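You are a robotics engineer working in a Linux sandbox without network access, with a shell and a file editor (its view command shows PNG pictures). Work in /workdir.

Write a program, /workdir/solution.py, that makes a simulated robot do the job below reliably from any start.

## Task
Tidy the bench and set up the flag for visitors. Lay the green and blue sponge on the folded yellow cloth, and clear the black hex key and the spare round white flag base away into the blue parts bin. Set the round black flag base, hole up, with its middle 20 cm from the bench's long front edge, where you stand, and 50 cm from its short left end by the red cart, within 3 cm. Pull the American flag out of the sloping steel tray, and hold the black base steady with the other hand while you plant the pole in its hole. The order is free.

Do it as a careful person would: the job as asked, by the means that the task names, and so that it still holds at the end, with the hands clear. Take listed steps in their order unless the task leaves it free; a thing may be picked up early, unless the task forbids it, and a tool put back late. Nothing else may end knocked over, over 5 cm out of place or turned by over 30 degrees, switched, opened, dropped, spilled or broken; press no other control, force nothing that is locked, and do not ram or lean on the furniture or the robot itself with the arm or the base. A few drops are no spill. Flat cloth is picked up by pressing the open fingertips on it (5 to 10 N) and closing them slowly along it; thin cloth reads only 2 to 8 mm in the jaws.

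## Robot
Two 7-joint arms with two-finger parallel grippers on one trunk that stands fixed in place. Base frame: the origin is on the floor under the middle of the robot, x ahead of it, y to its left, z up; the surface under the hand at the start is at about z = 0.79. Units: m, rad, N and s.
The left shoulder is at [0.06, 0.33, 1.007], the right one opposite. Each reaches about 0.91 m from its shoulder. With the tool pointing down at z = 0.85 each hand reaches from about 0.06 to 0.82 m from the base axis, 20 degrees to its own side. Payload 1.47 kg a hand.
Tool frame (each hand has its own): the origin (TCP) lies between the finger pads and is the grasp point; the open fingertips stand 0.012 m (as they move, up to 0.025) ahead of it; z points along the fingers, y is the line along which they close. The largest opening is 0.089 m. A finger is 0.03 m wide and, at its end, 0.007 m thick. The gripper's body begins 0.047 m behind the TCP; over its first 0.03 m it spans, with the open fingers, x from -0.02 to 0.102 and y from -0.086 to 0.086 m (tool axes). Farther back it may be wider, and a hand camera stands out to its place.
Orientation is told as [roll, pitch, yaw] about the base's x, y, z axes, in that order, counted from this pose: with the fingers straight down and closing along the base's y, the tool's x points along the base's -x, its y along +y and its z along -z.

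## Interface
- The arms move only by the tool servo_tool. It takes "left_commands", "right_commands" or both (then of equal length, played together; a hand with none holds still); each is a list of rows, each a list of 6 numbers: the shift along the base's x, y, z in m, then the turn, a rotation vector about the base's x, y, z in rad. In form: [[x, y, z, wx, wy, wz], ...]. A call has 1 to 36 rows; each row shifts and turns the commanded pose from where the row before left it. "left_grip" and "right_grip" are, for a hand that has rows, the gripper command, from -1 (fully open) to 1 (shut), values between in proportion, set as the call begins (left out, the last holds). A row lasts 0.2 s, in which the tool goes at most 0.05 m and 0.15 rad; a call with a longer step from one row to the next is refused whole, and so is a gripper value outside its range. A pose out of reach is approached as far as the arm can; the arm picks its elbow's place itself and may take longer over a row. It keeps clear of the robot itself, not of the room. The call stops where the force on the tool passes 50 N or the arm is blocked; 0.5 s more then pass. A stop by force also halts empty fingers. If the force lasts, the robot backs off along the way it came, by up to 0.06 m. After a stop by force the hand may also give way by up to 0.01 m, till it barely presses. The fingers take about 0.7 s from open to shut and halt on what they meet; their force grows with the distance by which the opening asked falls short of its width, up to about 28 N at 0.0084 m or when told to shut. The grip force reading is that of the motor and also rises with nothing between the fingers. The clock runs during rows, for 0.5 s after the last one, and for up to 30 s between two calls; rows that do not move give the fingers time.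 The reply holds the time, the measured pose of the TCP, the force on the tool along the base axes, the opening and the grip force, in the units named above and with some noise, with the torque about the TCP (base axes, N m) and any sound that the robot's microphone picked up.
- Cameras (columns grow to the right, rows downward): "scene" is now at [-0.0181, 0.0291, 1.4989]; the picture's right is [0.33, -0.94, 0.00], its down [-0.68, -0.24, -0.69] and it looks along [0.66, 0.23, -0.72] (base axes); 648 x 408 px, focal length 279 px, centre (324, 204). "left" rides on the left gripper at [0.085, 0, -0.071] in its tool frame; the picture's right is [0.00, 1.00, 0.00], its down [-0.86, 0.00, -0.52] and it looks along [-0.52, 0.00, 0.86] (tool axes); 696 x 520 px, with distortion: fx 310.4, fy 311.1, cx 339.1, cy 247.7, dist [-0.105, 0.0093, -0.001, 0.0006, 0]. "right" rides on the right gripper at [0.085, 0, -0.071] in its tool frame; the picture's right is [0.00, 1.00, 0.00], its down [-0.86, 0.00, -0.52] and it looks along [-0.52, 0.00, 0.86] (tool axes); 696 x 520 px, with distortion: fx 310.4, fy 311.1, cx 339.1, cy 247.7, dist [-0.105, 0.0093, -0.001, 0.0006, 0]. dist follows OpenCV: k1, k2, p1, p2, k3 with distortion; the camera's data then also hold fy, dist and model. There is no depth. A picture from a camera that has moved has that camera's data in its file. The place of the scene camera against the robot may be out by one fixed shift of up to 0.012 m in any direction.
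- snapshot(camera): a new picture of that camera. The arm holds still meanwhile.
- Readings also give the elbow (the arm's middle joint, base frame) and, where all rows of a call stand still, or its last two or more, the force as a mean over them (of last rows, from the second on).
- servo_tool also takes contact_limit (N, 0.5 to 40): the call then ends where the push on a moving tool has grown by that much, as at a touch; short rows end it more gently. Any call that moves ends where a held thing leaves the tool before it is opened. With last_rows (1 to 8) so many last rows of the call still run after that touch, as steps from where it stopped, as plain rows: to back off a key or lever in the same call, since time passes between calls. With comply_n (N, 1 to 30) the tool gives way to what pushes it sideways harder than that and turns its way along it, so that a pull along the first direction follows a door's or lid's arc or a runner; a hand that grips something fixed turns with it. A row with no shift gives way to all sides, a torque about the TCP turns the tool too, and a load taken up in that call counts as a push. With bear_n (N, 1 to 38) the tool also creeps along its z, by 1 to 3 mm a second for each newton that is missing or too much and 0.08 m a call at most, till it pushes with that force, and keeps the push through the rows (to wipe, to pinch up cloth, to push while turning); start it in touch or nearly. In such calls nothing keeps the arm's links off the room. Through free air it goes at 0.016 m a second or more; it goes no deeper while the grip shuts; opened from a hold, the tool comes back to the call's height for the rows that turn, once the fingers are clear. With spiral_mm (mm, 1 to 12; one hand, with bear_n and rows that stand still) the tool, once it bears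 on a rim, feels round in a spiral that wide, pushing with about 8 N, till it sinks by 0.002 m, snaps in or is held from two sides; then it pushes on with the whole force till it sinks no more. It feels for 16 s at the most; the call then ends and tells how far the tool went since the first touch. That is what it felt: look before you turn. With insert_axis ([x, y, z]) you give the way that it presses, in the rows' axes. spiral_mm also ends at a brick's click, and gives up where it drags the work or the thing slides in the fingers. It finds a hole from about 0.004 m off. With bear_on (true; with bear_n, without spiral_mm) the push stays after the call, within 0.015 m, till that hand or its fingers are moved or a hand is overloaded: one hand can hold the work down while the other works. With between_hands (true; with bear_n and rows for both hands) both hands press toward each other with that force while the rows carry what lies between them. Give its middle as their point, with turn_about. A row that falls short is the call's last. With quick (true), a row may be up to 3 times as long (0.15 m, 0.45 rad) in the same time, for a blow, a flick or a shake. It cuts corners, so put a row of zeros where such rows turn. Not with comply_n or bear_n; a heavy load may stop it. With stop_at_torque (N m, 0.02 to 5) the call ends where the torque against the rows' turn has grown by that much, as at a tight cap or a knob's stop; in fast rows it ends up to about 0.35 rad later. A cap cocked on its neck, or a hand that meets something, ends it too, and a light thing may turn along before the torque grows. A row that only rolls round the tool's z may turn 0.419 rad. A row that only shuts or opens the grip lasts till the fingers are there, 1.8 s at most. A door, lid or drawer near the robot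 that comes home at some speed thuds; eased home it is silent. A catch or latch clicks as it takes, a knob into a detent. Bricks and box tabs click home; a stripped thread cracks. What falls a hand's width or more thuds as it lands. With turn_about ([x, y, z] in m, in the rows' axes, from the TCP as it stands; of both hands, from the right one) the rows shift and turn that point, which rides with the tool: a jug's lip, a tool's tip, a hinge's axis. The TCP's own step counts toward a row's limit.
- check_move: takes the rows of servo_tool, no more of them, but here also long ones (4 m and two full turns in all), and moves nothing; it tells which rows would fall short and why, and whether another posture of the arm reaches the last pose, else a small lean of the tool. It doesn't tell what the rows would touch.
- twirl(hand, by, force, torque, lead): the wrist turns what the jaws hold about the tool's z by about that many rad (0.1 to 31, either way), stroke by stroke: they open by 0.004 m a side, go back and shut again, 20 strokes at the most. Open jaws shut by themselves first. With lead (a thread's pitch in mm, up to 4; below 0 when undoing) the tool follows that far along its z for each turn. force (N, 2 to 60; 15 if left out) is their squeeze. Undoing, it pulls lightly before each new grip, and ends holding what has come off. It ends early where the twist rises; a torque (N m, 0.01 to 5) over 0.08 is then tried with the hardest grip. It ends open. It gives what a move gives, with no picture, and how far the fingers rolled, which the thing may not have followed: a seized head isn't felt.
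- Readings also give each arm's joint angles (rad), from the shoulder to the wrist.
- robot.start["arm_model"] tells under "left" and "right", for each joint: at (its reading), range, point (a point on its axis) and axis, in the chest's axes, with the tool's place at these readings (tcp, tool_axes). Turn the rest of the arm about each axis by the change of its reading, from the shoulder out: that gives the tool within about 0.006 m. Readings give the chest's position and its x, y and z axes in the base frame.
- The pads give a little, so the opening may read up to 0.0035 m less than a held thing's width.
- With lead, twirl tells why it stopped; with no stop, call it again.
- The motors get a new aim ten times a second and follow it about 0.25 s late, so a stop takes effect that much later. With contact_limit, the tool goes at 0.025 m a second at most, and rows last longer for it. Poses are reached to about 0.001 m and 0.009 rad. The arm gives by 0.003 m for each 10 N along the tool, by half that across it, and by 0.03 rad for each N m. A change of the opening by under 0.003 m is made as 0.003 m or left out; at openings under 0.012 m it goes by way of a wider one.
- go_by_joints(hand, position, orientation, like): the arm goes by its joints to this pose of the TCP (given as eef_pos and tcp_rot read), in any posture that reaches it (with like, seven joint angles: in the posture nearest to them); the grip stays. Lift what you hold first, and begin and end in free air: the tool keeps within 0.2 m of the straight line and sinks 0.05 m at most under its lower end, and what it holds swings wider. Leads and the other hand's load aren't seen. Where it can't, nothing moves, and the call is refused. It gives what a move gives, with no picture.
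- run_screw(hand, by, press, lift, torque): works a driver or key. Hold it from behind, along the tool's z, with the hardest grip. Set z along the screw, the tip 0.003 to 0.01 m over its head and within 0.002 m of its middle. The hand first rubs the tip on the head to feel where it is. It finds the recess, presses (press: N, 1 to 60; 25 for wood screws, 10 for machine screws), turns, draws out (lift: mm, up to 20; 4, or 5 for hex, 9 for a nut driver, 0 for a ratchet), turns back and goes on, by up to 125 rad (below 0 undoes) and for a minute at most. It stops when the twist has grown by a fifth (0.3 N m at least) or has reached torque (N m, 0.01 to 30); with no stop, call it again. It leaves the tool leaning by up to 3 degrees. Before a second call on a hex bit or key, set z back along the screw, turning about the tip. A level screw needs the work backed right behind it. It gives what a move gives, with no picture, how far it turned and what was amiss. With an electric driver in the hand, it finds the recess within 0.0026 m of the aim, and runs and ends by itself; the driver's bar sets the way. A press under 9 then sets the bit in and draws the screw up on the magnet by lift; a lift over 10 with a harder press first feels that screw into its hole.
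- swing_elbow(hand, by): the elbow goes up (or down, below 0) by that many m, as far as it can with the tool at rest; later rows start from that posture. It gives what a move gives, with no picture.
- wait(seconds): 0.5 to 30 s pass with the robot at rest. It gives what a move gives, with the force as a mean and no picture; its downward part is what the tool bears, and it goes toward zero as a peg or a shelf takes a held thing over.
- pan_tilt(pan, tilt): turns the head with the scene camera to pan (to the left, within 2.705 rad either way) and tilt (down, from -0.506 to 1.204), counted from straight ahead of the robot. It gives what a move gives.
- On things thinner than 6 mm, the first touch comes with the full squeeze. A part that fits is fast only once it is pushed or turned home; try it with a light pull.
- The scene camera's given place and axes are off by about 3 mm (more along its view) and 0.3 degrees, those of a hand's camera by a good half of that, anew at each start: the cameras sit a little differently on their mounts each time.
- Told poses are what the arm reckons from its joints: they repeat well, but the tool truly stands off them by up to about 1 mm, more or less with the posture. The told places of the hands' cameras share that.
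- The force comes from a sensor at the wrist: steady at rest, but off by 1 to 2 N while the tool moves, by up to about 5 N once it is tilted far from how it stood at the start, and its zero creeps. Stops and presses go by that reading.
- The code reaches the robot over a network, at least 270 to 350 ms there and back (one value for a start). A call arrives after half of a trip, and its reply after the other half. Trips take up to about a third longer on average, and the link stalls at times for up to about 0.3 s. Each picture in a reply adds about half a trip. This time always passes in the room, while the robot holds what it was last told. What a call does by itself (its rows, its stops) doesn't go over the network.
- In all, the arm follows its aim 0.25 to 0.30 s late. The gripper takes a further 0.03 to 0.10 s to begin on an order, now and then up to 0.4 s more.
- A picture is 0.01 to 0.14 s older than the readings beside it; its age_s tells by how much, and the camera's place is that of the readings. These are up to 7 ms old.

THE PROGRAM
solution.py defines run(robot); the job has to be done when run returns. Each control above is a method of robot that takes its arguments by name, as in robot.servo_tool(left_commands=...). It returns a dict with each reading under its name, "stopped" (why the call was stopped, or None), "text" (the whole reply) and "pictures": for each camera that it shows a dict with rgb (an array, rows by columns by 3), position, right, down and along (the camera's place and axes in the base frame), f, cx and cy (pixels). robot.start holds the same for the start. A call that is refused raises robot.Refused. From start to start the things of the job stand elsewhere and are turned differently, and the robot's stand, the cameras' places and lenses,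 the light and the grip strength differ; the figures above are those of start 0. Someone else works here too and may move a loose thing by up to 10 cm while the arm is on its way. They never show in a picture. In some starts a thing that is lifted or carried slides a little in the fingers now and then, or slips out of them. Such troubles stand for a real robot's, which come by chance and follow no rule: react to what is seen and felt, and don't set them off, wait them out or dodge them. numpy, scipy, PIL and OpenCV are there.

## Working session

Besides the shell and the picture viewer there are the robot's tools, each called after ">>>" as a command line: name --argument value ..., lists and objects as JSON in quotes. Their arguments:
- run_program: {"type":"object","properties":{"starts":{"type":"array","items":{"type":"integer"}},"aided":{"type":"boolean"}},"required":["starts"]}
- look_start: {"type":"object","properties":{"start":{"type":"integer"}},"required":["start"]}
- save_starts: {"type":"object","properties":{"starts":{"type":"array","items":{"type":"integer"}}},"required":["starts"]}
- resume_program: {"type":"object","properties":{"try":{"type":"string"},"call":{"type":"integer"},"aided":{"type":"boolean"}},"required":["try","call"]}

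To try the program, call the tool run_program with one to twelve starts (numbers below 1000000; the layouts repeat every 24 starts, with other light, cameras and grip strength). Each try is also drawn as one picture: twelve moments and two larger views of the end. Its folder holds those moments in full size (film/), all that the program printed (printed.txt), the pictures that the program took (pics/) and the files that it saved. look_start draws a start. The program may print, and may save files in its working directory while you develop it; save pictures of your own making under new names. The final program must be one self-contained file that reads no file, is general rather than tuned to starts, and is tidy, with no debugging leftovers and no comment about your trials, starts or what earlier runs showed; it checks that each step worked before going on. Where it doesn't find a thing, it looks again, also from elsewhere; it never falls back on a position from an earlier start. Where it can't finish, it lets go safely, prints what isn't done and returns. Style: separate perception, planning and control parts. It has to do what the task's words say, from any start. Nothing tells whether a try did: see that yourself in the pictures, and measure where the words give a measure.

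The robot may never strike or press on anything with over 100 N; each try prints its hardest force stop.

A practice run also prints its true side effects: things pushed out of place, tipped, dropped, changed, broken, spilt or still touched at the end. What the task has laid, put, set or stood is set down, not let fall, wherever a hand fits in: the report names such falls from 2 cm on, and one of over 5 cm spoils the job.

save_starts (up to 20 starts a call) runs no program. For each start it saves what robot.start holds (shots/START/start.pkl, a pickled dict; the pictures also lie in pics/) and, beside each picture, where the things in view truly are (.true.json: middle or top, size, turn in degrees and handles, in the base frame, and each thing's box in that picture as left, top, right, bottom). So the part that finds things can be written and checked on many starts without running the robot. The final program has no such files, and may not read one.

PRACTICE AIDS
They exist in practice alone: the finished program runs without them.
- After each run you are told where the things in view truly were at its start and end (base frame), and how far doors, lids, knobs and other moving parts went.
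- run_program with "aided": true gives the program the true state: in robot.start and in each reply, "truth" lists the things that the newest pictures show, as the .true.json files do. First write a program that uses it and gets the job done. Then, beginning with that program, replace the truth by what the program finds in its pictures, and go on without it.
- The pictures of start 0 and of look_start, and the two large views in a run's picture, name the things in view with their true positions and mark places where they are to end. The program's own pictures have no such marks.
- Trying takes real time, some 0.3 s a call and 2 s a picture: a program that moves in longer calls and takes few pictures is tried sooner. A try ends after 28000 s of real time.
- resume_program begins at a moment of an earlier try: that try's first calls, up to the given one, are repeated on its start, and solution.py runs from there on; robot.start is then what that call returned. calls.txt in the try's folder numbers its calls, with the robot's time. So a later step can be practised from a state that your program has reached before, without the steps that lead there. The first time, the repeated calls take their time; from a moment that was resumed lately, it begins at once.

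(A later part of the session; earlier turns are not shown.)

```bash
cd /workdir; sed -n 460,880p src/p5_job.py
```

```text
            for earlier in reversed(planes):
                if abs(earlier[:3] @ plane[:3]) < 0.88:
                    return pole_in([earlier, plane], guess)
            planes.append(plane)
        return None

    def sight_flag(self, target, bearings):
        """Looks toward a point. Gives the sight in a list, which is empty unless it shows stripes."""
        side = self.aim(target, self.free_hands(), bearings, (12, 25, -5), 0.43)
        sight = side and FlagSight(self.view(side), self.scene)
        dev_log("stripes", bearings[:1], side, sight and sight.stripes)  #DEV
        return [sight] if sight and sight.stripes is not None else []

    def search_flag(self):
        """Finds the fallen flag's stripes and, if it can, its pole. The arms keep above the height to which that
        may lean."""
        scene, known = self.scene, self.scene.flag_solids
        scene.flag_solids = known + [scene.bench.to_base(LOW_OVER_BENCH)]
        try:
            for bearings, spot in itertools.product(SIDES_TO_LOOK_FROM, FLAG_LOOKOUTS):
                sights, pole = self.sight_flag(scene.bench.to_base(spot), bearings), None
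                for bearing in TOWARD_STRIPES:
                    if sights and not pole:
                        sights = (sights + self.sight_flag(find_stripes(sights), [bearing]))[-3:]
                        pole = find_fallen_flag(sights)
                if len(sights) > 1 and find_stripes(sights)[2] < BENCH_Z + 0.26:
                    known, self.flag_left_tray = pole.parts() if pole else [], True
                    return find_stripes(sights), pole
            raise Mishap("the flag was not found")
        finally:
            scene.flag_solids = known

    def plan_planting(self, held, axes, near=None):
        """A stance for each hand at the base, clear of one another, for a pole held so in a hand with these axes."""
        place, arm = self.scene.places.get("black", Place(self.scene.goal())), self.body.arms["right"]
        hand, room = Hand(2 * POLE_RADIUS, held.spheres()[5:]), self.room("right", ("black", "flag"), True)
        plans = []
        for steadying in self.stances("right", Hand(BASE_OPENING), room, steadying_options(place), thorough=True):
            if plans and steadying.cost > min(plan[0] for plan in plans):
                break
            right = whole_arm(arm, Hand(2 * BOSS_RADIUS), steadying.working_joints, steadying.point, steadying.axes)
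            plantings = self.stances("left", hand, Room(self.scene.solids(("black", "flag")), right),
                                     planting_options(held, axes, place, steadying.target, room), near=near)
            plans += [(steadying.cost + planting.cost, steadying, planting) for planting in plantings[:1]]
        if not plans:
            raise Mishap("the hands can't both get at the base")
        return min(plans, key=lambda plan: plan[0])[1:]

    def pole_grasp(self, pole, options, opening):
        """The grasp on a pole from which the left arm best gets on to planting it; None if it reaches none."""
        _, planting = self.plan_planting(pole.into(options[0].point, options[0].axes), options[0].axes)
        grasps = self.stances("left", Hand(opening), self.room("left", ("flag",), True), options, near=planting.joints)
        return grasps[0] if grasps else None

    def approach_pole(self, side, pole, grasp, opening, span):
        """Brings a hand near the pole and looks at a span of it. Tells where the pole is, and the corrected grasp."""
        dev_plan("pole", side, grasp)  #DEV
        self.go_to(side, grasp, opening)
        plane = sight_pole(self.close_view(side), pole, span, 0.012, 0.08)
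        if plane is None:
            self.failed.append(grasp)
            raise Mishap("the pole is not where it seemed to be")
        seen, distance = pole_in([plane], pole), (grasp.point - pole.tip) @ pole.axis
        return seen, replace(grasp, point=grasp.point + seen.at(distance) - pole.at(distance))

    def pull_flag(self, pole):
        """Pulls the flag out of the tray along its pole, and takes it out from over the tray."""
        body, grasp = self.body, self.pole_grasp(pole, pole_options(pole), POLE_OPENING)
        if grasp is None:
            raise Mishap("the flag is out of reach")
        dev_pole("in tray", pole)  #DEV
        pole, grasp = self.approach_pole("left", pole, grasp, POLE_OPENING, (0.04, 0.14))
        try:
            if body.glide("left", grasp.point, step=0.004, limit=3):
                body.grip("left", 0.0)
            if not body.grips("left") or body.width("left") > jaws_for("flag").widest:
                raise Mishap("the pole could not be gripped")
            body.holds["left"] = pole.into(*body.pose("left"))
            if not body.shift("left", pole.axis * 0.06, step=0.004, limit=12):
                raise Mishap("the pole could not be pulled out")
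            self.scene.flag_solids, self.flag_left_tray = [], True
            body.shift("left", -0.14 * heading(self.scene.bench.yaw + 0.4), step=0.015)
        except Mishap:
            self.failed.append(grasp)
            body.let_go("left", POLE_OPENING)
            body.shift("left", grasp.back, step=0.005, limit=6)
            raise

    def lift_flag(self, side, pole, grasp):
        """Picks the fallen flag up; one that leans steeply is drawn out along its pole."""
        body = self.body
        pole, grasp = self.approach_pole(side, pole, grasp, jaws_for("flag").meet, (0.005, 0.12))
        if not (self.descend(side, "flag", grasp) and self.close_on(side, "flag", grasp)):
            self.failed.append(grasp)
            body.glide(side, grasp.point + grasp.back)
            raise Mishap("the pole could not be picked up")
        body.holds[side], self.scene.flag_solids = pole.into(*body.pose(side)), []
        body.shift(side, 0.05 * (pole.axis if pole.axis[2] > 0.4 else UP), step=0.004, limit=10)

    def recover_flag(self, pole):
        """Picks the fallen flag up. Where the left hand can't take it as it needs it, it is moved instead.
        False if no hand gets at the pole."""
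        opening = jaws_for("flag").meet
        grasp = self.pole_grasp(pole, lifting_options(pole, for_planting=True), opening)
        if grasp:
            self.lift_flag("left", pole, grasp)
            self.rise("left")
            return True
        side, grasp = self.best_hand("flag", opening, lifting_options(pole, for_planting=False))
        if side:
            self.lift_flag(side, pole, grasp)
            self.lay_flag_down()
        return bool(side)

    def pinch_flag(self, stripes):
        """Pinches the flag's cloth and lifts it. Tells with which hand."""
        body, normal = self.body, self.scene.normal_under(stripes)
        side, grasp = self.best_hand("flag", CLOTH_OPENING, towing_options(stripes, normal))
        if side is None:
            raise Mishap("no hand can get at the flag")
        dev_plan("tow", side, grasp)  #DEV
        self.failed.append(grasp)
        self.go_to(side, grasp, CLOTH_OPENING)
        self.scene.flag_solids = []
        if body.glide(side, grasp.point + 0.005 * normal, step=0.004, limit=4):
            body.shift(side, -0.06 * normal, step=0.0015, limit=4)
        body.grip(side, 0.0)
        if (body.width(side) < jaws_for("flag").widest
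                and body.glide(side, grasp.point + grasp.back, step=0.004, limit=8) and body.width(side) > 0.0008):
            return side
        body.grip(side, CLOTH_OPENING)
        body.glide(side, grasp.point + grasp.back, step=0.004, limit=8)
        raise Mishap("the flag's cloth could not be pinched up")

    def tow_flag(self, stripes):
        """Takes the flag by its cloth, and lays it down in the open."""
        body, side, back = self.body, self.pinch_flag(stripes), UP * 0.2 + 0.1 * heading(self.scene.bench.yaw)
        options = [Stance(spot.point + UP * 0.035, tool_axes(spot.yaw), back, cost)
                   for spot, cost in super().free_spots("flag")]
        for laying in self.stances(side, Hand(0.0), self.room(side), options, near=body.joints(side))[:1]:
            dev_plan("lay", side, laying)  #DEV
            self.travel(side, laying.joints)
            body.glide(side, laying.point, step=0.005, limit=5)
        body.grip(side, CLOTH_OPENING)
        self.rise(side)

    def fetch_flag(self):
        """Goes for the flag: in the tray as long as it may stand there, else where it has fallen."""
        pole = not self.flag_left_tray and self.find_pole(TOWARD_TRAY, self.scene.upright_in_tray(), 0.09, 0.25)
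        if pole:
            self.scene.flag_solids = pole.parts()
            self.pull_flag(pole)
        else:
            stripes, pole = self.search_flag()
            if not (pole and self.recover_flag(pole)):
                self.tow_flag(stripes)

    def held_pole(self):
        return self.body.holds["left"].out_of(*self.body.pose("left"))

    def measure_pole(self, reach, lean, with_end):
        """Corrects how the pole lies in the left hand, from a view of each hand's camera that isn't dazzled."""
        guess, views = self.held_pole(), [self.close_view(side) for side in SIDES]
        views = [view for view in views if not view.is_dazzled()] or views
        planes = [sight_pole(view, guess, (0.004, 0.07), reach, lean) for view in views]
        pole = None if any(plane is None for plane in planes) else pole_in(planes, guess)
        if pole and with_end:
            pole = with_tip(views[-1], pole)
        held = pole and pole.into(*self.body.pose("left"))
        dev_pole("held", pole or guess)  #DEV
        if not held or not sits_well(held):
            raise Skew("the pole does not sit in the hand as it should")
        self.body.holds["left"] = held
        if np.linalg.norm(pole.tip - guess.tip) > 0.015:
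            raise Mishap("the pole has shifted in the hand")

    def measure_swing(self):
        """Looks from the side for a pole that isn't in the left hand as it was taken."""
        point, axes = self.body.pose("left")
        across = np.arctan2(axes[1, 2], axes[0, 2]) + np.pi / 2
        for bearing in across + np.array([0.0, 0.4, -0.4, 0.8]):
            if self.aim(point - UP * 0.04, ["right"], [bearing], (62, 54, 72), 0.28, alone=False):
                pole = find_swung_pole(self.close_view("right"), self.held_pole(), point, axes)
                if pole:
                    dev_pole("swung", pole)  #DEV
                    self.body.holds["left"] = pole.into(point, axes)
                    return

    def steady_base(self, steadying):
        """Takes hold of the base, and on the way measures the pole that hovers over it."""
        body = self.body
        body.grip("right", BASE_OPENING)
        self.travel("right", steadying.joints)
        place = self.scene.places["black"]
        if self.check_place("right", "black", steadying) is None:
            raise Mishap("the black base has moved")
        self.scene.places["black"] = place
        self.move_tip(place.point + UP * (BOSS_HEIGHT + HOVER), step=0.015)
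        self.measure_pole(0.03, 0.35, with_end=True)
        if body.glide("right", steadying.point, step=0.004, limit=4):
            body.grip("right", 0.0)
            if 0.012 < body.width("right") < 0.03:
                return
        self.failed.append(steadying)
        del self.scene.places["black"]
        raise Mishap("the black base could not be held")

    def sight_mouth(self, planting):
        """Draws the pole back, or tips it, till the left camera has the base in view. Tells where the hole opens."""
        place = expected = self.scene.places["black"]
        views = [self.close_view("right")]
        for slant in (SLANT, SLANT / 2):
            self.body.glide("left", *base_outlook(planting, place, slant), step=0.015)
            view = self.scene.masked("black", self.view("left"))
            dev_log("base in sight", view.sees(place.to_base(ring(DISC_RADIUS, 0, 24))))  #DEV
            if view.sees(place.to_base(ring(DISC_RADIUS, 0, 24))) > 0.2 + 0.3 * (slant == SLANT):
                views.append(view)
                break
        for reach in (0.014, 0.004):
            place = replace(place, point=nearest_in([sight_base(view, place, reach) for view in views], place.point))
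        dev_seen(self, "black", place)  #DEV
        if place.distance(expected) > 0.015:
            raise Mishap("the black base is not where it was held")
        return place.point + UP * BOSS_HEIGHT

    def move_tip(self, point, **how):
        """Brings the pole's tip to a point, with the pole upright."""
        held, axes = self.body.holds["left"], self.body.pose("left")[1]
        axes = align(axes @ held.axis, UP) @ axes
        return self.body.glide("left", point - axes @ held.tip, axes, **how)

    def track_pole(self):
        """Follows the pole with the right camera, since a tap may turn it a little between the pads."""
        guess, (point, axes) = self.held_pole(), self.body.pose("left")
        plane = sight_pole(self.close_view("right"), guess, (0.004, 0.07), 0.008, 0.08)
        if plane is not None:
            pads = plane_through(guess.tip, guess.tip + guess.axis, guess.tip + axes[:, 2])
            self.body.holds["left"] = pole_in([pads, plane], guess).into(point, axes)

    def feel_for_hole(self, mouth):
        """Taps the rim on both sides of the hole's likely place, so that the pole can't pass beside the boss,
        then round that place till the pole goes in. Tells the height of the rim; None if it failed."""
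        guess, rim, doubt = HoleGuess(), mouth[2], 0.008
        aside = 0.004 * unit(self.body.pose("right")[1][:2, 2])
        for probe in [aside, -aside] + [None] * 7:
            self.move_tip(np.r_[mouth[:2] + (guess.best() if probe is None else probe), rim + doubt], step=0.002)
            self.body.shift("left", -UP * (2 * doubt + 0.003), step=0.001, limit=2)
            tip = self.held_pole().tip
            dev_log("tap", (tip - mouth) * 1e3)  #DEV
            if tip[2] < rim - doubt:
                return rim if probe is None else None
            guess.rule_out((tip - mouth)[:2])
            rim, doubt = tip[2], 0.003
            self.body.shift("left", UP * doubt)
            self.track_pole()
        return None

    def insert(self, planting):
        """Lines the pole up over the hole by both cameras, and pushes it home."""
        for _ in range(3):
            mouth = self.sight_mouth(planting)
            self.move_tip(mouth + UP * HOVER, step=0.015)
            if not self.move_tip(mouth + UP * 0.011, step=0.004, limit=3):
                break
            self.measure_pole(0.008, 0.12, with_end=False)
            rim = self.feel_for_hole(mouth)
            if rim is not None:
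                home = not self.body.shift("left", -UP * HOLE_DEPTH, step=0.0015, limit=5)
                dev_log("depth", rim - self.held_pole().tip[2], home)  #DEV
                if home and rim - self.held_pole().tip[2] > 0.6 * HOLE_DEPTH:
                    return
            self.raise_pole(planting)
        self.failed.append(planting)
        raise Mishap("the pole did not go into the hole")

    def raise_pole(self, planting):
        rise = (planting.point + planting.back - self.body.pose("left")[0])[2]
        self.body.shift("left", UP * max(rise, 0), step=0.005)

    def leave_base(self, steadying):
        self.body.grip("right", BASE_OPENING)
        self.body.shift("right", steadying.back * (0.4, 0.4, 0.15), step=0.005)
        self.body.glide("right", steadying.point + steadying.back, step=0.015)

    def plant(self):
        """Plants the held flag in the base and lets go of both. Tells how the pole was left."""
        body = self.body
        steadying, planting = self.plan_planting(body.holds["left"], body.pose("left")[1], body.joints("left"))
        dev_plan("steady", "right", steadying)  #DEV
        dev_plan("plant", "left", planting)  #DEV
        self.park("right")
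        self.travel("left", planting.joints)
        try:
            self.steady_base(steadying)
            self.insert(planting)
            pole = self.held_pole()
            body.let_go("left", POLE_OPENING)
            body.shift("left", planting.back * (0.6, 0.6, 0.35), step=0.008)
            body.glide("left", planting.point + planting.back, step=0.015)
            self.scene.flag_solids = pole.parts()
            return pole
        finally:
            if body.holds["left"]:
                self.raise_pole(planting)
            if body.pose("right")[0][2] < steadying.point[2] + 0.06:
                self.leave_base(steadying)

    def flag_stands(self, pole):
        """Whether the pole, with the hands away from it, still stands as it was left."""
        seen = self.find_pole(TOWARD_BASE, pole, 0.02, 0.15)
        dev_pole("standing", seen or pole)  #DEV
        return seen is not None and np.linalg.norm(seen.tip - pole.tip) < 0.015 and seen.axis[2] > 0.985

    def lay_flag_down(self):
        for side, hold in self.body.holds.items():
            if isinstance(hold, Pole):
                self.body.holds[side] = as_lying(hold)
        self.clear_hands()

    def try_planting(self):
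        """Plants the held flag, and tells whether it stands. One that sits badly in the hand is laid down instead."""
        try:
            return self.flag_stands(self.plant())
        except Skew as skew:
            print(f"With the flag: {skew}.")
            self.skews += 1
            self.measure_swing()
            if self.skews % 3 == 0 or not sits_well(self.body.holds["left"]):
                self.lay_flag_down()
            return False

    def set_up_flag(self):
        """Plants the flag. One that has fallen, or was laid down, is taken up from the bench."""
        self.bring("black")
        for _ in range(10):
            try:
                if self.body.holds["left"] is None:
                    self.fetch_flag()
                if self.body.holds["left"]:
                    self.bring("black")
                    if self.try_planting():
                        return
            except Mishap as mishap:
                print(f"With the flag: {mishap}.")
                self.clear_hands()
        raise Mishap("too many tries failed")


class Job(Planter):
    """The whole job, and what is left undone of it."""

    def __init__(self, robot):
        super().__init__(robot)
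        self.undone = dict.fromkeys(TASKS, "it was not begun")

    def attempt(self, names):
        """Does those of these tasks that are still to do; a failed one doesn't stop the others."""
        for name in filter(self.undone.__contains__, names):
            try:
                self.set_up_flag() if name == "flag" else self.bring(name)
                del self.undone[name]
            except Exception as trouble:
                dev_trace(trouble)  #DEV
                self.undone[name] = str(trouble)
                self.make_safe()

    def give_up_loads(self):
        """The last resort: lowers what is still held till it meets something, and lets go."""
        for side in SIDES:
            point = self.body.pose(side)[0]
            if self.body.holds[side] and on_top(self.scene.bench, point, 0.03):
                self.body.shift(side, UP * (BENCH_Z - point[2]), step=0.004, limit=3)
                self.body.let_go(side, self.body.width(side) + 0.025)
                self.rise(side)

    def make_safe(self):
        """Frees the hands and takes them away from the bench, as far as that can be done."""
        for step in (self.lay_flag_down, self.give_up_loads, lambda: self.park("right"), lambda: self.park("left")):
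            try:
                step()
            except Exception as trouble:
                dev_trace(trouble)  #DEV
                print(f"In clearing the hands: {trouble}.")

    def inspect(self):
        """Looks at the cloth and the bin once more; what is no longer there is to be done again."""
        for name in ("sponge", "white"):
            side = name not in self.undone and self.aim(self.scene.places[name].point, SIDES)
            if side:
                view = self.view(side)
                self.review_supports(view)
                if self.scene.is_gone(name, view) or not self.scene.is_home(name):
                    del self.scene.places[name]
                    self.undone[name] = "it did not stay in its place"

    def work(self):
        self.survey()
        try:
            self.attempt(("sponge", "key", "black", "key", "white", "sponge", "key", "black", "flag"))
            self.inspect()
            self.attempt(("sponge", "white"))
        finally:
            self.make_safe()


def run(robot):
    job = Job(robot)
    try:
        job.work()
    except Exception as trouble:
        dev_trace(trouble)  #DEV
        print(f"Stopped: {trouble}.")
    for name, why in job.undone.items():
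        print(f"Not done: {TASKS[name]} ({why}).")
    if not job.undone:
        print("The bench is tidy and the flag stands.")
```

```bash
cd /workdir; sed -n 1,420p src/p2_perception.py
```

```text
# ======================================================================================
# Perception
# ======================================================================================

class View:
    """One picture with its camera, and which of its pixels nothing is known to hide."""
    COARSE = 4

    def __init__(self, picture, spheres=(), gains=1.0):
        rgb = np.float32(picture["rgb"] * gains)
        self.rgb = np.minimum(np.where(picture["rgb"] > 250, rgb.max(-1, keepdims=True), rgb), 255)
        self.position = np.asarray(picture["position"], float)
        u, _, vt = np.linalg.svd(np.array([picture[k] for k in ("right", "down", "along")], float))
        self.axes = u @ vt
        self.focal = np.array([picture["f"], picture.get("fy", picture["f"])], float)
        self.centre = np.array([picture["cx"], picture["cy"]], float) - 0.5
        self.dist = np.array(picture.get("dist", np.zeros(5)), float)
        rows, cols = (np.arange(n // self.COARSE) * self.COARSE + 1.5 for n in self.rgb.shape[:2])
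        self.coarse_rays = self.rays(np.stack(np.meshgrid(cols, rows), -1))
        self.clear = np.ones(self.coarse_rays.shape[:2], bool)
        self.hide(spheres)
        self.tone, self.glare = None, None

    def distort(self, xy):
        k1, k2, p1, p2, k3 = self.dist
        x, y = xy[..., 0], xy[..., 1]
        r2 = x * x + y * y
        gain = 1 + r2 * (k1 + r2 * (k2 + r2 * k3))
        return np.stack([x * gain + 2 * p1 * x * y + p2 * (r2 + 2 * x * x),
                         y * gain + p1 * (r2 + 2 * y * y) + 2 * p2 * x * y], -1)

    def rays(self, pixels):
        seen = (np.asarray(pixels, float) - self.centre) / self.focal
        xy = seen.copy()
        for _ in range(15):
            xy += seen - self.distort(xy)
        return unit(np.concatenate([xy, np.ones_like(xy[..., :1])], -1) @ self.axes)

    def project(self, points):
        local = (np.asarray(points, float) - self.position) @ self.axes.T
        xy = np.clip(local[..., :2] / np.maximum(local[..., 2:], 1e-3), -3, 3)
        pixels = self.distort(xy) * self.focal + self.centre
        return np.where(local[..., 2:] > 1e-3, pixels, -1e3)

    def cast(self, points, z):
        """Where the lines of sight through these points meet the level z."""
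        sight = np.asarray(points, float) - self.position
        return self.position + sight * (z - self.position[2]) / np.minimum(sight[..., 2:], -1e-4)

    def hide(self, spheres):
        for sphere in spheres:
            to = sphere[:3] - self.position
            if to @ to > sphere[3] ** 2:
                self.clear &= self.coarse_rays @ to < np.sqrt(to @ to - sphere[3] ** 2)

    def behind(self, solids):
        """A copy in which these solids, too, hide what lies behind them."""
        other = copy.copy(self)
        for planes in solids:
            rate = self.coarse_rays @ planes[:, :3].T + 1e-9
            hit = -(planes[:, :3] @ self.position + planes[:, 3]) / rate
            enter = np.where(rate < 0, hit, 0).max(-1)
            other.clear = other.clear & (enter > np.where(rate > 0, hit, np.inf).min(-1))
        return other

    def coarse(self, layers):
        return cv2.resize(layers, self.clear.shape[::-1], interpolation=cv2.INTER_AREA)

    def shows(self, on_bench):
        """Which coarse pixels have a clear line of sight to the bench."""
        return self.clear & on_bench(self.cast(self.position + self.coarse_rays, BENCH_Z))

    def gains(self, on_bench):
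        """The gains that undo the camera's colour cast: they give the bench's commonest colour its true value."""
        colours = self.coarse(self.rgb)[self.shows(on_bench)] + 1
        if len(colours) < 50:
            return 1.0
        colours = (colours / colours[:, 1:2])[::1 + len(colours) // 500]
        alike = np.abs(colours[:, None] / colours - 1).max(2) < 0.03
        return BENCH_COLOUR / np.median(colours[alike[np.argmax(alike.sum(1))]], axis=0)

    def balance(self, on_bench, solids=()):
        """Sets tone: log brightness, redness and blueness of each pixel against the bench, where these solids
        don't hide that; and glare: the brightness from which on a pixel is washed out."""
        tone = np.log(self.rgb + 8)
        tone = np.stack([tone.mean(-1), tone[..., 0] - tone[..., 1], tone[..., 2] - tone[..., 1]], -1)
        small, past = self.coarse(tone), self.behind(solids)
        grey = (past.clear & (np.abs(small[..., 1] - 0.02) < 0.16) & (np.abs(small[..., 2] + 0.08) < 0.2)
                & (small[..., 0] < np.log(185)))
        top = grey & past.shows(on_bench)
        chosen = top if top.sum() > 150 else grey
        neutral = np.median(small[chosen], axis=0) if chosen.any() else np.float32((4.6, 0.04, -0.12))
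        self.tone, self.glare = tone - neutral, np.log(230) - neutral[0]
        return self

    def sample(self, points):
        """Tone at a sheet (rows, columns, 3) of points, and which of them are in sight."""
        pixels = self.project(points).astype(np.float32)
        tone = cv2.remap(self.tone, pixels, None, cv2.INTER_LINEAR, borderMode=cv2.BORDER_REPLICATE)
        clear = cv2.remap(self.clear.astype(np.uint8), (pixels - 1.5) / self.COARSE, None, cv2.INTER_NEAREST)
        return tone, clear > 0

    def is_dazzled(self):
        return np.mean(self.rgb.min(-1) > 245) > 0.2

    def sees(self, points):
        return float(self.sample(np.reshape(points, (1, -1, 3)))[1].mean())


class Sheet:
    """A picture laid onto a plane, whose two axes run along the rows and the columns."""

    def __init__(self, view, corner, axes, size, step):
        self.view, self.corner, self.axes, self.step = view, corner, np.array(axes, float), step
        rows, cols = (np.arange(0, length, step) for length in size)
        self.points = corner + rows[:, None, None] * self.axes[0] + cols[None, :, None] * self.axes[1]
        tone, self.clear = view.sample(self.points)
        self.light, self.red, self.blue = (np.ascontiguousarray(tone[..., i]) for i in range(3))
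        self.tint = cv2.blur(self.blue - self.red, (3, 3))

    @classmethod
    def level(cls, view, area, z, step):
        """The level z over an area, without the parts that are seen too flatly."""
        sheet = cls(view, np.r_[area[0][:2], z], np.eye(3)[:2], area[1][:2] - area[0][:2], step)
        sheet.clear &= unit(view.position - sheet.points)[..., 2] > 0.3
        return sheet

    @classmethod
    def facing(cls, view, middle, along, size, step):
        """A plane through a point that holds the direction `along` and faces the camera."""
        axes = np.array([unit(along), unit(np.cross(along, middle - view.position))])
        return cls(view, middle - np.array(size) / 2 @ axes, axes, size, step)

    def cells(self, points):
        """Row and column in which points appear."""
        normal = np.cross(*self.axes)
        depth = (self.corner - self.view.position) @ normal
        sight = np.asarray(points, float) - self.view.position
        hits = self.view.position + sight / np.maximum(sight @ normal / depth, 0.05)[..., None]
        return (hits - self.corner) @ self.axes.T / self.step

    def read(self, layer, points):
        """Interpolated values of a layer of a level sheet, at any array of x and y."""
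        cells = ((points - self.corner[:2]) / self.step).astype(np.float32)
        flat = cells.reshape(-1, 2)[:, ::-1]
        padded = np.pad(flat, ((0, -len(flat) % 1024), (0, 0))).reshape(-1, 1024, 2)
        values = cv2.remap(layer.astype(np.float32), padded, None, cv2.INTER_LINEAR, borderValue=np.nan)
        return values.ravel()[:len(flat)].reshape(cells.shape[:-1])

    def outline(self, parts):
        """Mask of what the convex parts cover."""
        mask = np.zeros(self.clear.shape, np.uint8)
        for part in parts:
            cells = np.clip(self.cells(part)[:, ::-1], -3000, 3000)
            cv2.fillConvexPoly(mask, cv2.convexHull(np.round(cells * 16).astype(np.int32)), 1, shift=4)
        return mask > 0

    def blobs(self, mask, least_area):
        """Middles of the patches of a mask, the largest first."""
        mask = cv2.morphologyEx(mask.astype(np.uint8), cv2.MORPH_OPEN, square(3))
        _, _, stats, middles = cv2.connectedComponentsWithStats(mask)
        order = 1 + np.argsort(-stats[1:, cv2.CC_STAT_AREA])
        return [self.corner + middles[i][::-1] * self.step @ self.axes for i in order
                if stats[i, cv2.CC_STAT_AREA] * self.step ** 2 >= least_area]

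    def over(self, bench, margin=0.0):
        """Which cells have the bench's top behind them."""
        return on_top(bench, self.view.cast(self.points, BENCH_Z), margin)


def around(point, reach):
    return np.asarray(point[:2]) - reach, np.asarray(point[:2]) + reach


def widen(area, by):
    return area[0] - by, area[1] + by


def within(area, points):
    return np.all((points[..., :2] >= area[0]) & (points[..., :2] <= area[1]), -1)


def ramp(values, low, high):
    return np.clip((values - low) / (high - low), 0, 1)


def square(side):
    return np.ones((side, side), np.uint8)


def narrow_peaks(layer, width):
    """How far a layer rises over its surroundings, in features of less than this many cells across."""
    return cv2.morphologyEx(layer, cv2.MORPH_TOPHAT, cv2.getStructuringElement(cv2.MORPH_ELLIPSE, (width, width)))


def mean_seen(values, least):
    """Mean along the last axis of the values that aren't nan, filled up with zeros to the least count."""
    return np.nansum(values, -1) / np.maximum(np.isfinite(values).sum(-1), least)


def climb(score, start, steps, halvings, moves=25):
    """Pattern search for the highest score."""
    best, steps = np.array(start, float), np.array(steps, float)
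    top = score(best)
    for _ in range(halvings + 1):
        for _ in range(moves):
            tries = best + np.vstack([np.diag(steps), -np.diag(steps)])
            scores = [score(t) for t in tries]
            if max(scores) <= top:
                break
            best, top = tries[int(np.argmax(scores))], max(scores)
        steps /= 2
    return best, top


def on_top(bench, points, margin=0.0):
    local = bench.to_local(points)
    return ((local[..., 0] > margin) & (local[..., 0] < BENCH_DEPTH - margin)
            & (local[..., 1] < -margin) & (local[..., 1] > margin - BENCH_LENGTH))


def in_front(points):
    """Where the bench's top is, however the robot stands at it."""
    return (np.abs(points[..., 0] - 0.56) < 0.14) & (np.abs(points[..., 1]) < 0.4)


def work_area(bench):
    corners = bench.to_base(box((-0.07, 0.74), (0.07, -1.0), (0,)))
    return corners.min(0)[:2], corners.max(0)[:2]


def bench_masks(sheet):
    """Which cells look like the bench's grey top, like the floor or the cart, and like the top's bright trim."""
    red, blue = (cv2.blur(layer, (3, 3)) for layer in (sheet.red, sheet.blue))
    masks = ((np.abs(red) < 0.09) & (np.abs(blue) < 0.12) & (np.abs(sheet.light) < 0.6),
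             (blue > 0.2) | (red > 0.3), narrow_peaks(sheet.light, 7) > 0.3)
    return [mask & sheet.clear for mask in masks]


def strongest_line(points, angles):
    """Of lines whose normals have these angles, the one with the most points: its angle and their offsets."""
    bins = np.arange(-1.5, 1.5, 0.002)
    votes = [np.convolve(np.histogram(points @ heading(a), bins)[0], np.ones(5), "same") for a in angles]
    i, j = np.unravel_index(np.argmax(votes), np.shape(votes))
    offsets = points @ heading(angles[i])
    return angles[i], offsets[np.abs(offsets - bins[j]) < 0.008]


def find_bench(views):
    """The bench's front left corner and its turn, from where its top ends in trim or gives way to floor.
    None unless both edges are seen, with the top behind them."""
    sheets = [Sheet.level(view, np.array([(0.0, -0.7), (1.0, 1.15)]), BENCH_Z, 0.002) for view in views]
    points = np.hstack([sheet.points for sheet in sheets])
    clear, top, floor, trim = (np.hstack(masks) for masks in zip(*([s.clear, *bench_masks(s)] for s in sheets)))

    def edge(outward):
        def holds(mask, *steps):
            return np.all([np.roll(mask, -step * np.array(outward), (0, 1)) for step in steps], 0)

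        ends = ~floor & holds(floor, 1, 3, 5) | trim & holds(~trim & ~floor, 1, 3, 5)
        return ends & holds(top, -4, -8, -14, -22)

    yaw, front = strongest_line(points[edge((-1, 0))], np.radians(np.arange(-20, 20.1, 0.25)))
    if len(front) < 100:
        return None
    depth, leftward = points @ heading(yaw) - np.median(front), points @ heading(yaw + np.pi / 2)
    near_half = clear & (depth > 0) & (depth < BENCH_DEPTH / 2)
    votes, bins = np.histogram(leftward[near_half], 200, weights=(top - 1.5 * floor)[near_half])
    end = bins[np.argmax(np.cumsum(votes))]
    _, left = strongest_line(points[edge((0, 1)) & (np.abs(leftward - end) < 0.04)], [yaw + np.pi / 2])
    dev_log("bench fit", len(front), len(left), round(top[near_half & (leftward < end)].mean(), 2))  #DEV
    if len(left) < 50 or top[near_half & (leftward < end)].mean() < 0.65:
        return None
    corner = (np.median(front) + 0.002) * heading(yaw) + (np.median(left) - 0.002) * heading(yaw + np.pi / 2)
    return Place(corner + UP * BENCH_Z, yaw)


def is_yellow(sheet):
    washed_out = (sheet.blue < -0.08) & (sheet.light > sheet.view.glare - 0.2)
    strong = (sheet.blue < -0.6) | (sheet.blue < -0.2) & (sheet.light > 0.15)
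    return (strong | washed_out) & (sheet.red < -0.25 * sheet.blue - 0.03) & (sheet.red > -0.3)


def is_wood(sheet):
    return (sheet.blue < -0.14) & (sheet.red > -0.1 * sheet.blue) & (sheet.red < 0.55) & (sheet.light > -0.35)


def is_slate(sheet):
    return (cv2.blur(sheet.blue - 0.3 * sheet.light, (3, 3)) > 0.1) & (sheet.blue < 0.3) & (sheet.red > -0.15)


def is_green(sheet):
    return (sheet.red < -0.17) & (sheet.blue < 0.08)


def is_blue(sheet):
    return (sheet.blue > 0.25) & (sheet.red < -0.12)


def is_sponge(sheet):
    return is_green(sheet) | (sheet.red < -0.2)


def plain_votes(colour):
    return lambda sheet, bench: colour(sheet) * 2.0 - 1


def cloth_votes(sheet, bench):
    return np.where(is_yellow(sheet), 1.0, is_sponge(sheet) * sheet.over(bench) - 1.0)


def bin_votes(sheet, bench):
    carpet = ~sheet.over(bench, 0.004) & is_blue(sheet) & (sheet.blue < 0.56)
    return np.where(carpet | (sheet.light > 0.55), 0.0, is_blue(sheet) * 2.0 - 1)


def sponge_votes(sheet, bench):
    carpet = ~sheet.over(bench, 0.004) & is_blue(sheet)
    return np.where(carpet, 0.0, is_sponge(sheet) * 2.0 - 1)


@dataclass
class ColouredFinder:
    """Finds a thing by laying its outline on votes: 1 for it, -1 against it, 0 unknown."""
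    colour: object
    votes: object
    shapes: dict
    least_area: float
    yaws: object
    least_quality: float
    least_rating: float = 0.6

    def fit(self, view, bench, start, yaws, step):
        """The best place near `start`; its quality is the agreement, given with the share in sight."""
        parts = self.shapes[start.form]
        corners = np.vstack(parts)
        middle = start.point + UP * corners[:, 2].max() / 2
        size = 2 * np.linalg.norm(corners, axis=1).max() + 0.1
        sheet = Sheet.facing(view, middle, np.cross(middle - view.position, view.axes[0]), (size, size), 0.0015)
        votes = self.votes(sheet, bench) * sheet.clear

        def place_at(state):
            return replace(start, point=np.r_[state[:2], start.point[2]], yaw=state[2])

        def mask(state):
            return sheet.outline([place_at(state).to_base(part) for part in parts])

        def score(state):
            return float(votes[mask(state)].sum())

        states = sorted(((*start.point[:2], yaw) for yaw in yaws), key=score, reverse=True)
        fits = [climb(score, state, (step, step, 12 * step), 3, 25 if len(yaws) > 1 else 1) for state in states[:4]]
        state = max(fits, key=lambda fit: fit[1])[0]
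        inside = mask(state)
        rim = (cv2.dilate(inside.astype(np.uint8), square(13)) > 0) & ~inside
        agree, against = (votes[inside] > 0).sum(), (votes[inside] < 0).sum() + (votes[rim] > 0).sum()
        in_sight = (votes[inside] != 0).mean() if inside.any() else 0.0
        return replace(place_at(state), quality=agree / max(agree + against, 1)), in_sight

    def find(self, view, bench, area, z):
        height = np.vstack(next(iter(self.shapes.values())))[:, 2].max()
        sheet = Sheet.level(view, area, z + height / 2, 0.003)
        best = None
        for seed in sheet.blobs(self.colour(sheet) & sheet.clear & sheet.over(bench), self.least_area)[:3]:
            for rank, form in enumerate(self.shapes):
                place, in_sight = self.fit(view, bench, Place(np.r_[seed[:2], z], form=form),
                                           bench.yaw + np.array(self.yaws), 0.008)
                place.quality *= min(1.0, 1.3 * in_sight) - 0.05 * bool(rank)
                if best is None or place.quality > best.quality:
                    best = place
                if place.quality > 0.85:
                    break
        return best

    def rate(self, view, bench, place):
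        fitted, in_sight = self.fit(view, bench, place, [place.yaw], 0.003)
        return fitted.quality if in_sight > 0.15 else None


@dataclass
class DiscFinder:
    """Finds a flag base as a circle along which `strength` is greater inside than outside."""
    strength: object
    contrast: float
    least_quality: float
    least_rating: float = 0.33

    def rings(self, sheet, layer, centres, offsets):
        """The layer, in units of the least contrast, along circles that lie so far outside the rim."""
        circle = ring(1, 0, 32)[:, :2]
        return [sheet.read(layer, centres[..., None, :] + (DISC_RADIUS + r) * circle) / self.contrast for r in offsets]

    def search(self, view, bench, area, z, least_seen):
        step = 0.001 if np.ptp(area, axis=0).max() < 0.4 else 0.0015
        sheet = Sheet.level(view, widen(area, 0.05), z + DISC_THICK / 2, step)
        layer = np.where(sheet.clear, cv2.blur(self.strength(sheet), (3, 3)), np.nan)

        def score(centres):
            *inside, near, far = self.rings(sheet, layer, centres, (-0.0035, -0.0015, 0.0005, 0.005, 0.011))
            shading = 1.3 * np.fmax(near - far, 0)
            return mean_seen(np.clip(np.max(inside, 0) - near - shading, -1, 1), least_seen)

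        def sharpness(centre):
            inside, outside = self.rings(sheet, layer, centre, (-0.0018, 0.0018))
            return np.nansum(np.clip(inside - outside, -1, 2))

        filled = cv2.blur(np.nan_to_num(np.minimum(layer, 2 * self.contrast)), (int(0.05 / step),) * 2)
        likely = (filled > 0.2 * self.contrast) & within(area, sheet.points) & on_top(bench, sheet.points)
        centres = sheet.points[::2, ::2][likely[::2, ::2]][:, :2]
        if not len(centres):
            return None
        centre, _ = climb(sharpness, centres[np.argmax(score(centres))], (0.002, 0.002), 3, 4)
        return Place(np.r_[centre, z], 0.0, float(score(centre)))

    def find(self, view, bench, area, z):
        return self.search(view, bench, area, z, 24)

    def rate(self, view, bench, place):
        if view.sees(place.to_base(ring(DISC_RADIUS, DISC_THICK))) < 0.3:
            return None
```

```bash
cd /workdir; sed -n 640,790p src/p2_perception.py; cat dev/fake.py; cat dev/ed.py; cat dev/lg.sh
```

```text
            if all(np.abs(np.array([a, b]) @ plane[:3] + plane[3]).max() > 0.004 for plane in planes):
                offsets, along = cells - (a + b) / 2, unit(b - a)
                near = cells[(np.abs(offsets @ np.cross(UP, along)) < 0.004)
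                             & (np.abs(offsets @ along) < np.linalg.norm(b - a) / 2 + 0.01)]
                middle = near.mean(0)
                along = np.linalg.svd(near - middle, full_matrices=False)[2][0]
                planes.append(plane_through(sheet.view.position, middle, middle + along))
        return planes[:20]

    def rate(self, line, stations):
        """How well the flag fits, with its stations begun at each point of a line that is spaced like them."""
        spots = self.sheet.view.cast(line, self.sheet.corner[2])[:, :2]
        pale, gold, striped = (sliding_window_view(self.sheet.read(mark, spots), len(stations)) for mark in self.marks)
        bare = mean_seen(pale[:, (stations > 0) & (stations < POLE_BARE)], 30)
        beyond = mean_seen(pale[:, stations < -0.003], 4)
        top = mean_seen(gold[:, stations > POLE_LENGTH - 0.021], 4)
        cloth = mean_seen(striped[:, (stations > POLE_BARE) & (stations < POLE_BARE + 0.05)], 8)
        return (bare + 0.5 * top - 0.4 * beyond) * (0.4 + 0.6 * cloth)


def find_stripes(sights):
    """Where the lines of sight to the stripes meet."""
    return nearest_in([plane_through(sight.sheet.view.position, sight.stripes, sight.stripes + aside)
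                       for sight in sights for aside in np.eye(3)[:2]], sights[0].stripes)


def find_fallen_flag(sights):
    """The pole, at any slope, that fits two or more sights best; None unless it fits them well."""
    stripes, stations = find_stripes(sights), np.arange(-0.021, POLE_LENGTH, 0.003)
    best, pole = 0.0, None
    for one, two in itertools.combinations(sights, 2):
        for a, b, sign in itertools.product(one.lines, two.lines, (1, -1)):
            middle, axis = nearest_in([a, b], stripes), sign * unit(np.cross(a[:3], b[:3]) + 1e-9)
            if abs(a[:3] @ b[:3]) > 0.95 or np.linalg.norm(middle - stripes) > 0.14 or axis[2] < -0.45:
                continue
            line = middle + np.arange(-0.36, 0.22, 0.003)[:, None] * axis
            scores = sum(sight.rate(line, stations) for sight in sights)
            tips = line[:len(scores)] - stations[0] * axis
            lowest = tips[:, 2] + min(axis[2] * POLE_LENGTH, 0) - BENCH_Z
            scores *= (lowest > -0.012) & (lowest < 0.06)
            if scores.max() > best:
                aside = unit(np.cross(UP, axis))
                best, pole = scores.max(), Pole(tips[np.argmax(scores)], axis,
                                                aside if aside @ (stripes - middle) > 0 else -aside)
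    dev_log("fallen fit", len(sights), round(float(best), 2), [len(s.lines) for s in sights]); pole and dev_pole("fallen", pole)  #DEV
    return pole if best > 1.9 + 0.2 * len(sights) else None


SPONGE_FORMS = (SPONGE, (SPONGE[0], SPONGE[2], SPONGE[1]), (SPONGE[1], SPONGE[2], SPONGE[0]))
FINDERS = {
    "bin": ColouredFinder(is_blue, bin_votes, {None: BIN_WALLS + [block((0.14, 0.09, 0.005))]},
                          0.004, np.arange(24) * np.pi / 12, 0.72),
    "cloth": ColouredFinder(is_yellow, cloth_votes, {None: PARTS["cloth"]}, 0.003, np.arange(6) * np.pi / 12, 0.65),
    "block": ColouredFinder(is_wood, plain_votes(is_wood), {None: PARTS["block"][:1]}, 0.002, (-0.2, 0, 0.2), 0.45),
    "scale": ColouredFinder(is_slate, plain_votes(is_slate), {None: PARTS["scale"]}, 0.012, (-0.15, 0, 0.15), 0.68),
    "sponge": ColouredFinder(is_sponge, sponge_votes, {form: [block(form)] for form in SPONGE_FORMS},
                             0.0012, np.arange(12) * np.pi / 12, 0.8),
    "white": DiscFinder(whiteness, 0.4, 0.7),
    "black": DiscFinder(darkness, 0.14, 0.6),
    "key": KeyFinder()}


def best_of(places):
    return max(filter(None, places), key=lambda place: place.quality, default=None)


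class Scene:
    """What is known of the bench and of the things on it."""

    def __init__(self, bench):
        self.bench = bench
        self.places = {}
        self.flag_solids = [bench.to_base(OVER_TRAY)]
        self.tray = [half_spaces(bench.to_base(part)) for part in TRAY]
        self.surrounds = [half_spaces(bench.to_base(part)) for part in SURROUNDS]
        self.trunk = [half_spaces(part) for part in TRUNK]

    def goal(self):
        return self.bench.to_base((*GOAL_ON_BENCH, 0))

    def upright_in_tray(self):
        """A pole that stands square on the tray's upper end: where to begin looking for the flag."""
        return Pole(np.array(TRAY_TOP_CORNER), unit(TRAY_NORMAL), np.array(TRAY_FLY)).out_of(
            self.bench.point, turn(UP * self.bench.yaw))

    def normal_under(self, point):
        """Which way the surface faces that a point lies on or over: the tray's or the bench's."""
        x, _, z = self.bench.to_local(point)
        return turn(UP * self.bench.yaw) @ unit(TRAY_NORMAL) if x > TRAY[0][0, 0] and z > 0.08 else UP

    def lies_on(self, support, point, margin=0.0):
        if support not in self.places:
            return False
        size = {"cloth": CLOTH, "bin": BIN}[support]
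        return bool(np.all(np.abs(self.places[support].to_local(point)[:2]) < np.array(size[:2]) / 2 - margin))

    def is_home(self, name, neatly=False):
        """Whether a thing lies where the job wants it."""
        point = self.places[name].point
        if HOMES[name] is None:
            return np.linalg.norm((point - self.goal())[:2]) < 0.018
        margin = 0.03 + 0.012 * neatly if name == "sponge" else 0.005
        return self.lies_on(HOMES[name], point, margin) and not self.on_edge(name)

    def on_edge(self, name):
        return name == "sponge" and self.places[name].form != SPONGE

    def green_side(self, view):
        """The level direction in which the green face of a sponge on edge looks."""
        place = self.places["sponge"]
        sheet = Sheet.level(view, around(place.point, 0.06), place.point[2] + place.form[2], 0.0015)
        near = sheet.clear & sheet.outline([place.to_base(block(np.add(place.form, (0, 0.01, 0))))])
        across = place.to_local(sheet.points)[..., 1]
        green, blue = (np.mean([0, *across[near & colour(sheet)]]) for colour in (is_green, is_blue))
        return heading(place.yaw + np.copysign(np.pi / 2, green - blue))

    def things(self, without=(), margin=0.0):
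        return [half_spaces(part) for name, place in self.places.items() if name not in without
                for part in parts_of(name, place, margin)]

    def solids(self, without=()):
        flag = [] if "flag" in without else [half_spaces(part) for part in self.flag_solids]
        return self.tray + self.surrounds + self.trunk * ("trunk" not in without) + self.things(without) + flag

    def masked(self, name, view):
        """The view without the furniture and the other things, which could hide this one or be taken for it."""
        harmless = (name, "cloth", "key") + ("bin",) * (name == "white")
        return view.behind(self.tray + self.surrounds + self.things(harmless, 0.005))

    def find_in(self, name, view, area):
        """A sighting in one view; where that falls on the cloth or the bin, one at that height."""
        finder, view = FINDERS[name], self.masked(name, view)
        place = finder.find(view, self.bench, area, BENCH_Z)
        for support, heights in SUPPORTS.items() if place and name in HOMES else ():
            points = [view.cast(place.point, BENCH_Z + height) for height in heights]
            if self.lies_on(support, points[0]):
                return best_of(finder.find(view, self.bench, around(point, 0.05), point[2]) for point in points)
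        return place

    def find(self, name, views, area=None):
        """The best sighting of a thing in these views, or None."""
        place = best_of(self.find_in(name, view, work_area(self.bench) if area is None else area) for view in views)
        return place if place and place.quality >= FINDERS[name].least_quality else None

    def is_gone(self, name, view):
        """Whether the view shows that a thing is no longer where it was."""
        rating = FINDERS[name].rate(self.masked(name, view), self.bench, self.places[name])
        dev_log("rate", name, rating)  #DEV
        return rating is not None and rating < FINDERS[name].least_rating
# plans from the start pictures only, no robot
import sys,pickle,time,json
sys.path.insert(0,'/workdir'); import solution as S; from solution import *
class R:
    class Refused(Exception): pass
def job_for(s):
    r=R(); r.start=pickle.load(open(f'/workdir/shots/{s}/start.pkl','rb'))
    S.DEV['truth'].clear()
    for c in ('left','right'): dev_truth({'truth':json.load(open(f'/workdir/shots/{s}/pics/000_{c}.true.json'))})
    j=Planter(r); j.park=lambda side:None; j.aim=lambda *a,**k:None; j.survey(); return j
if __name__=='__main__':
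  for s in map(int,sys.argv[1:]):
    print('=====',s); t=time.time(); j=job_for(s)
    j.body.spheres=lambda side:whole_arm(j.body.arms[side],Hand(0.05),q:=parking_joints(j.body.arms[side]),*(x[0] for x in j.body.arms[side].pose(q)))
    for n in HOMES:
        t=time.time()
        if n not in j.scene.places: continue
        plan=j.plan_move(n,True)
        if not plan: print('NOPLAN',n); continue
        side,g,relay=plan; t1=time.time()-t; pl=j.scene.places.pop(n); hold=Hold(n,pl,g.point,g.axes); arm=j.body.arms[side]
        sts=j.settings(side,hold,j.free_spots(n) if relay else j.targets(n),g.working_joints); room=j.room(side); res='HIGH'; st=sts[0]
        for k,c in enumerate(distinct(sts)[:6]):
            r=low_route(arm,Hand(jaws_for(n,pl).squeeze+0.005,hold.spheres()),room,j.scene.bench,(g.point+g.back*0.012/0.11,g.axes),c,g.point[2])
            if r and can_follow(arm,room,g.working_joints,*r): res=f"{k} "+''.join('%x'%int(round(z*100)) for z in r[0][:,2]-g.point[2]); st=c; break
        print('RES',n,side,'relay'*relay,f'{g.cost:.2f} {st.cost:.2f} z {g.axes[:,2].round(2)} y {g.axes[2,1]:.2f} spin {np.degrees(turn_between(g.axes,st.axes)[2]):.0f}',res,f'{t1:.1f} {time.time()-t-t1:.1f}s')
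        j.scene.places[n]=replace(pl,point=st.target.point,yaw=st.target.yaw)
P1,P2,P3,P4,P5=['/workdir/src/'+n for n in ('p1_shapes.py','p2_perception.py','p3_planning.py','p4_control.py','p5_job.py')]
def sub(p,a,b):
    s=open(p).read(); assert s.count(a)==1,(p,s.count(a),a); open(p,'w').write(s.replace(a,b))
def between(p,a,b,new):
    s=open(p).read(); assert s.count(a)==1,(p,s.count(a),a); i=s.index(a); j=s.index(b,i+1) if b else len(s); open(p,'w').write(s[:i]+new+s[j:])
#!/bin/bash
# short log of a run folder (default: newest)
d=${1:-$(ls -d /workdir/runs/* | tail -1)}; [ -d "$d" ] || d=$(ls -d /workdir/runs/$1* | tail -1)
grep -vE "^\[ *[0-9]+\] +(servo|go_by|snap|wait)|^\[  0\] seen|route" $d/log.txt | sed -E 's/ x \[[^]]*\] back \[[^]]*\]//' | cut -c1-${2:-190}
```

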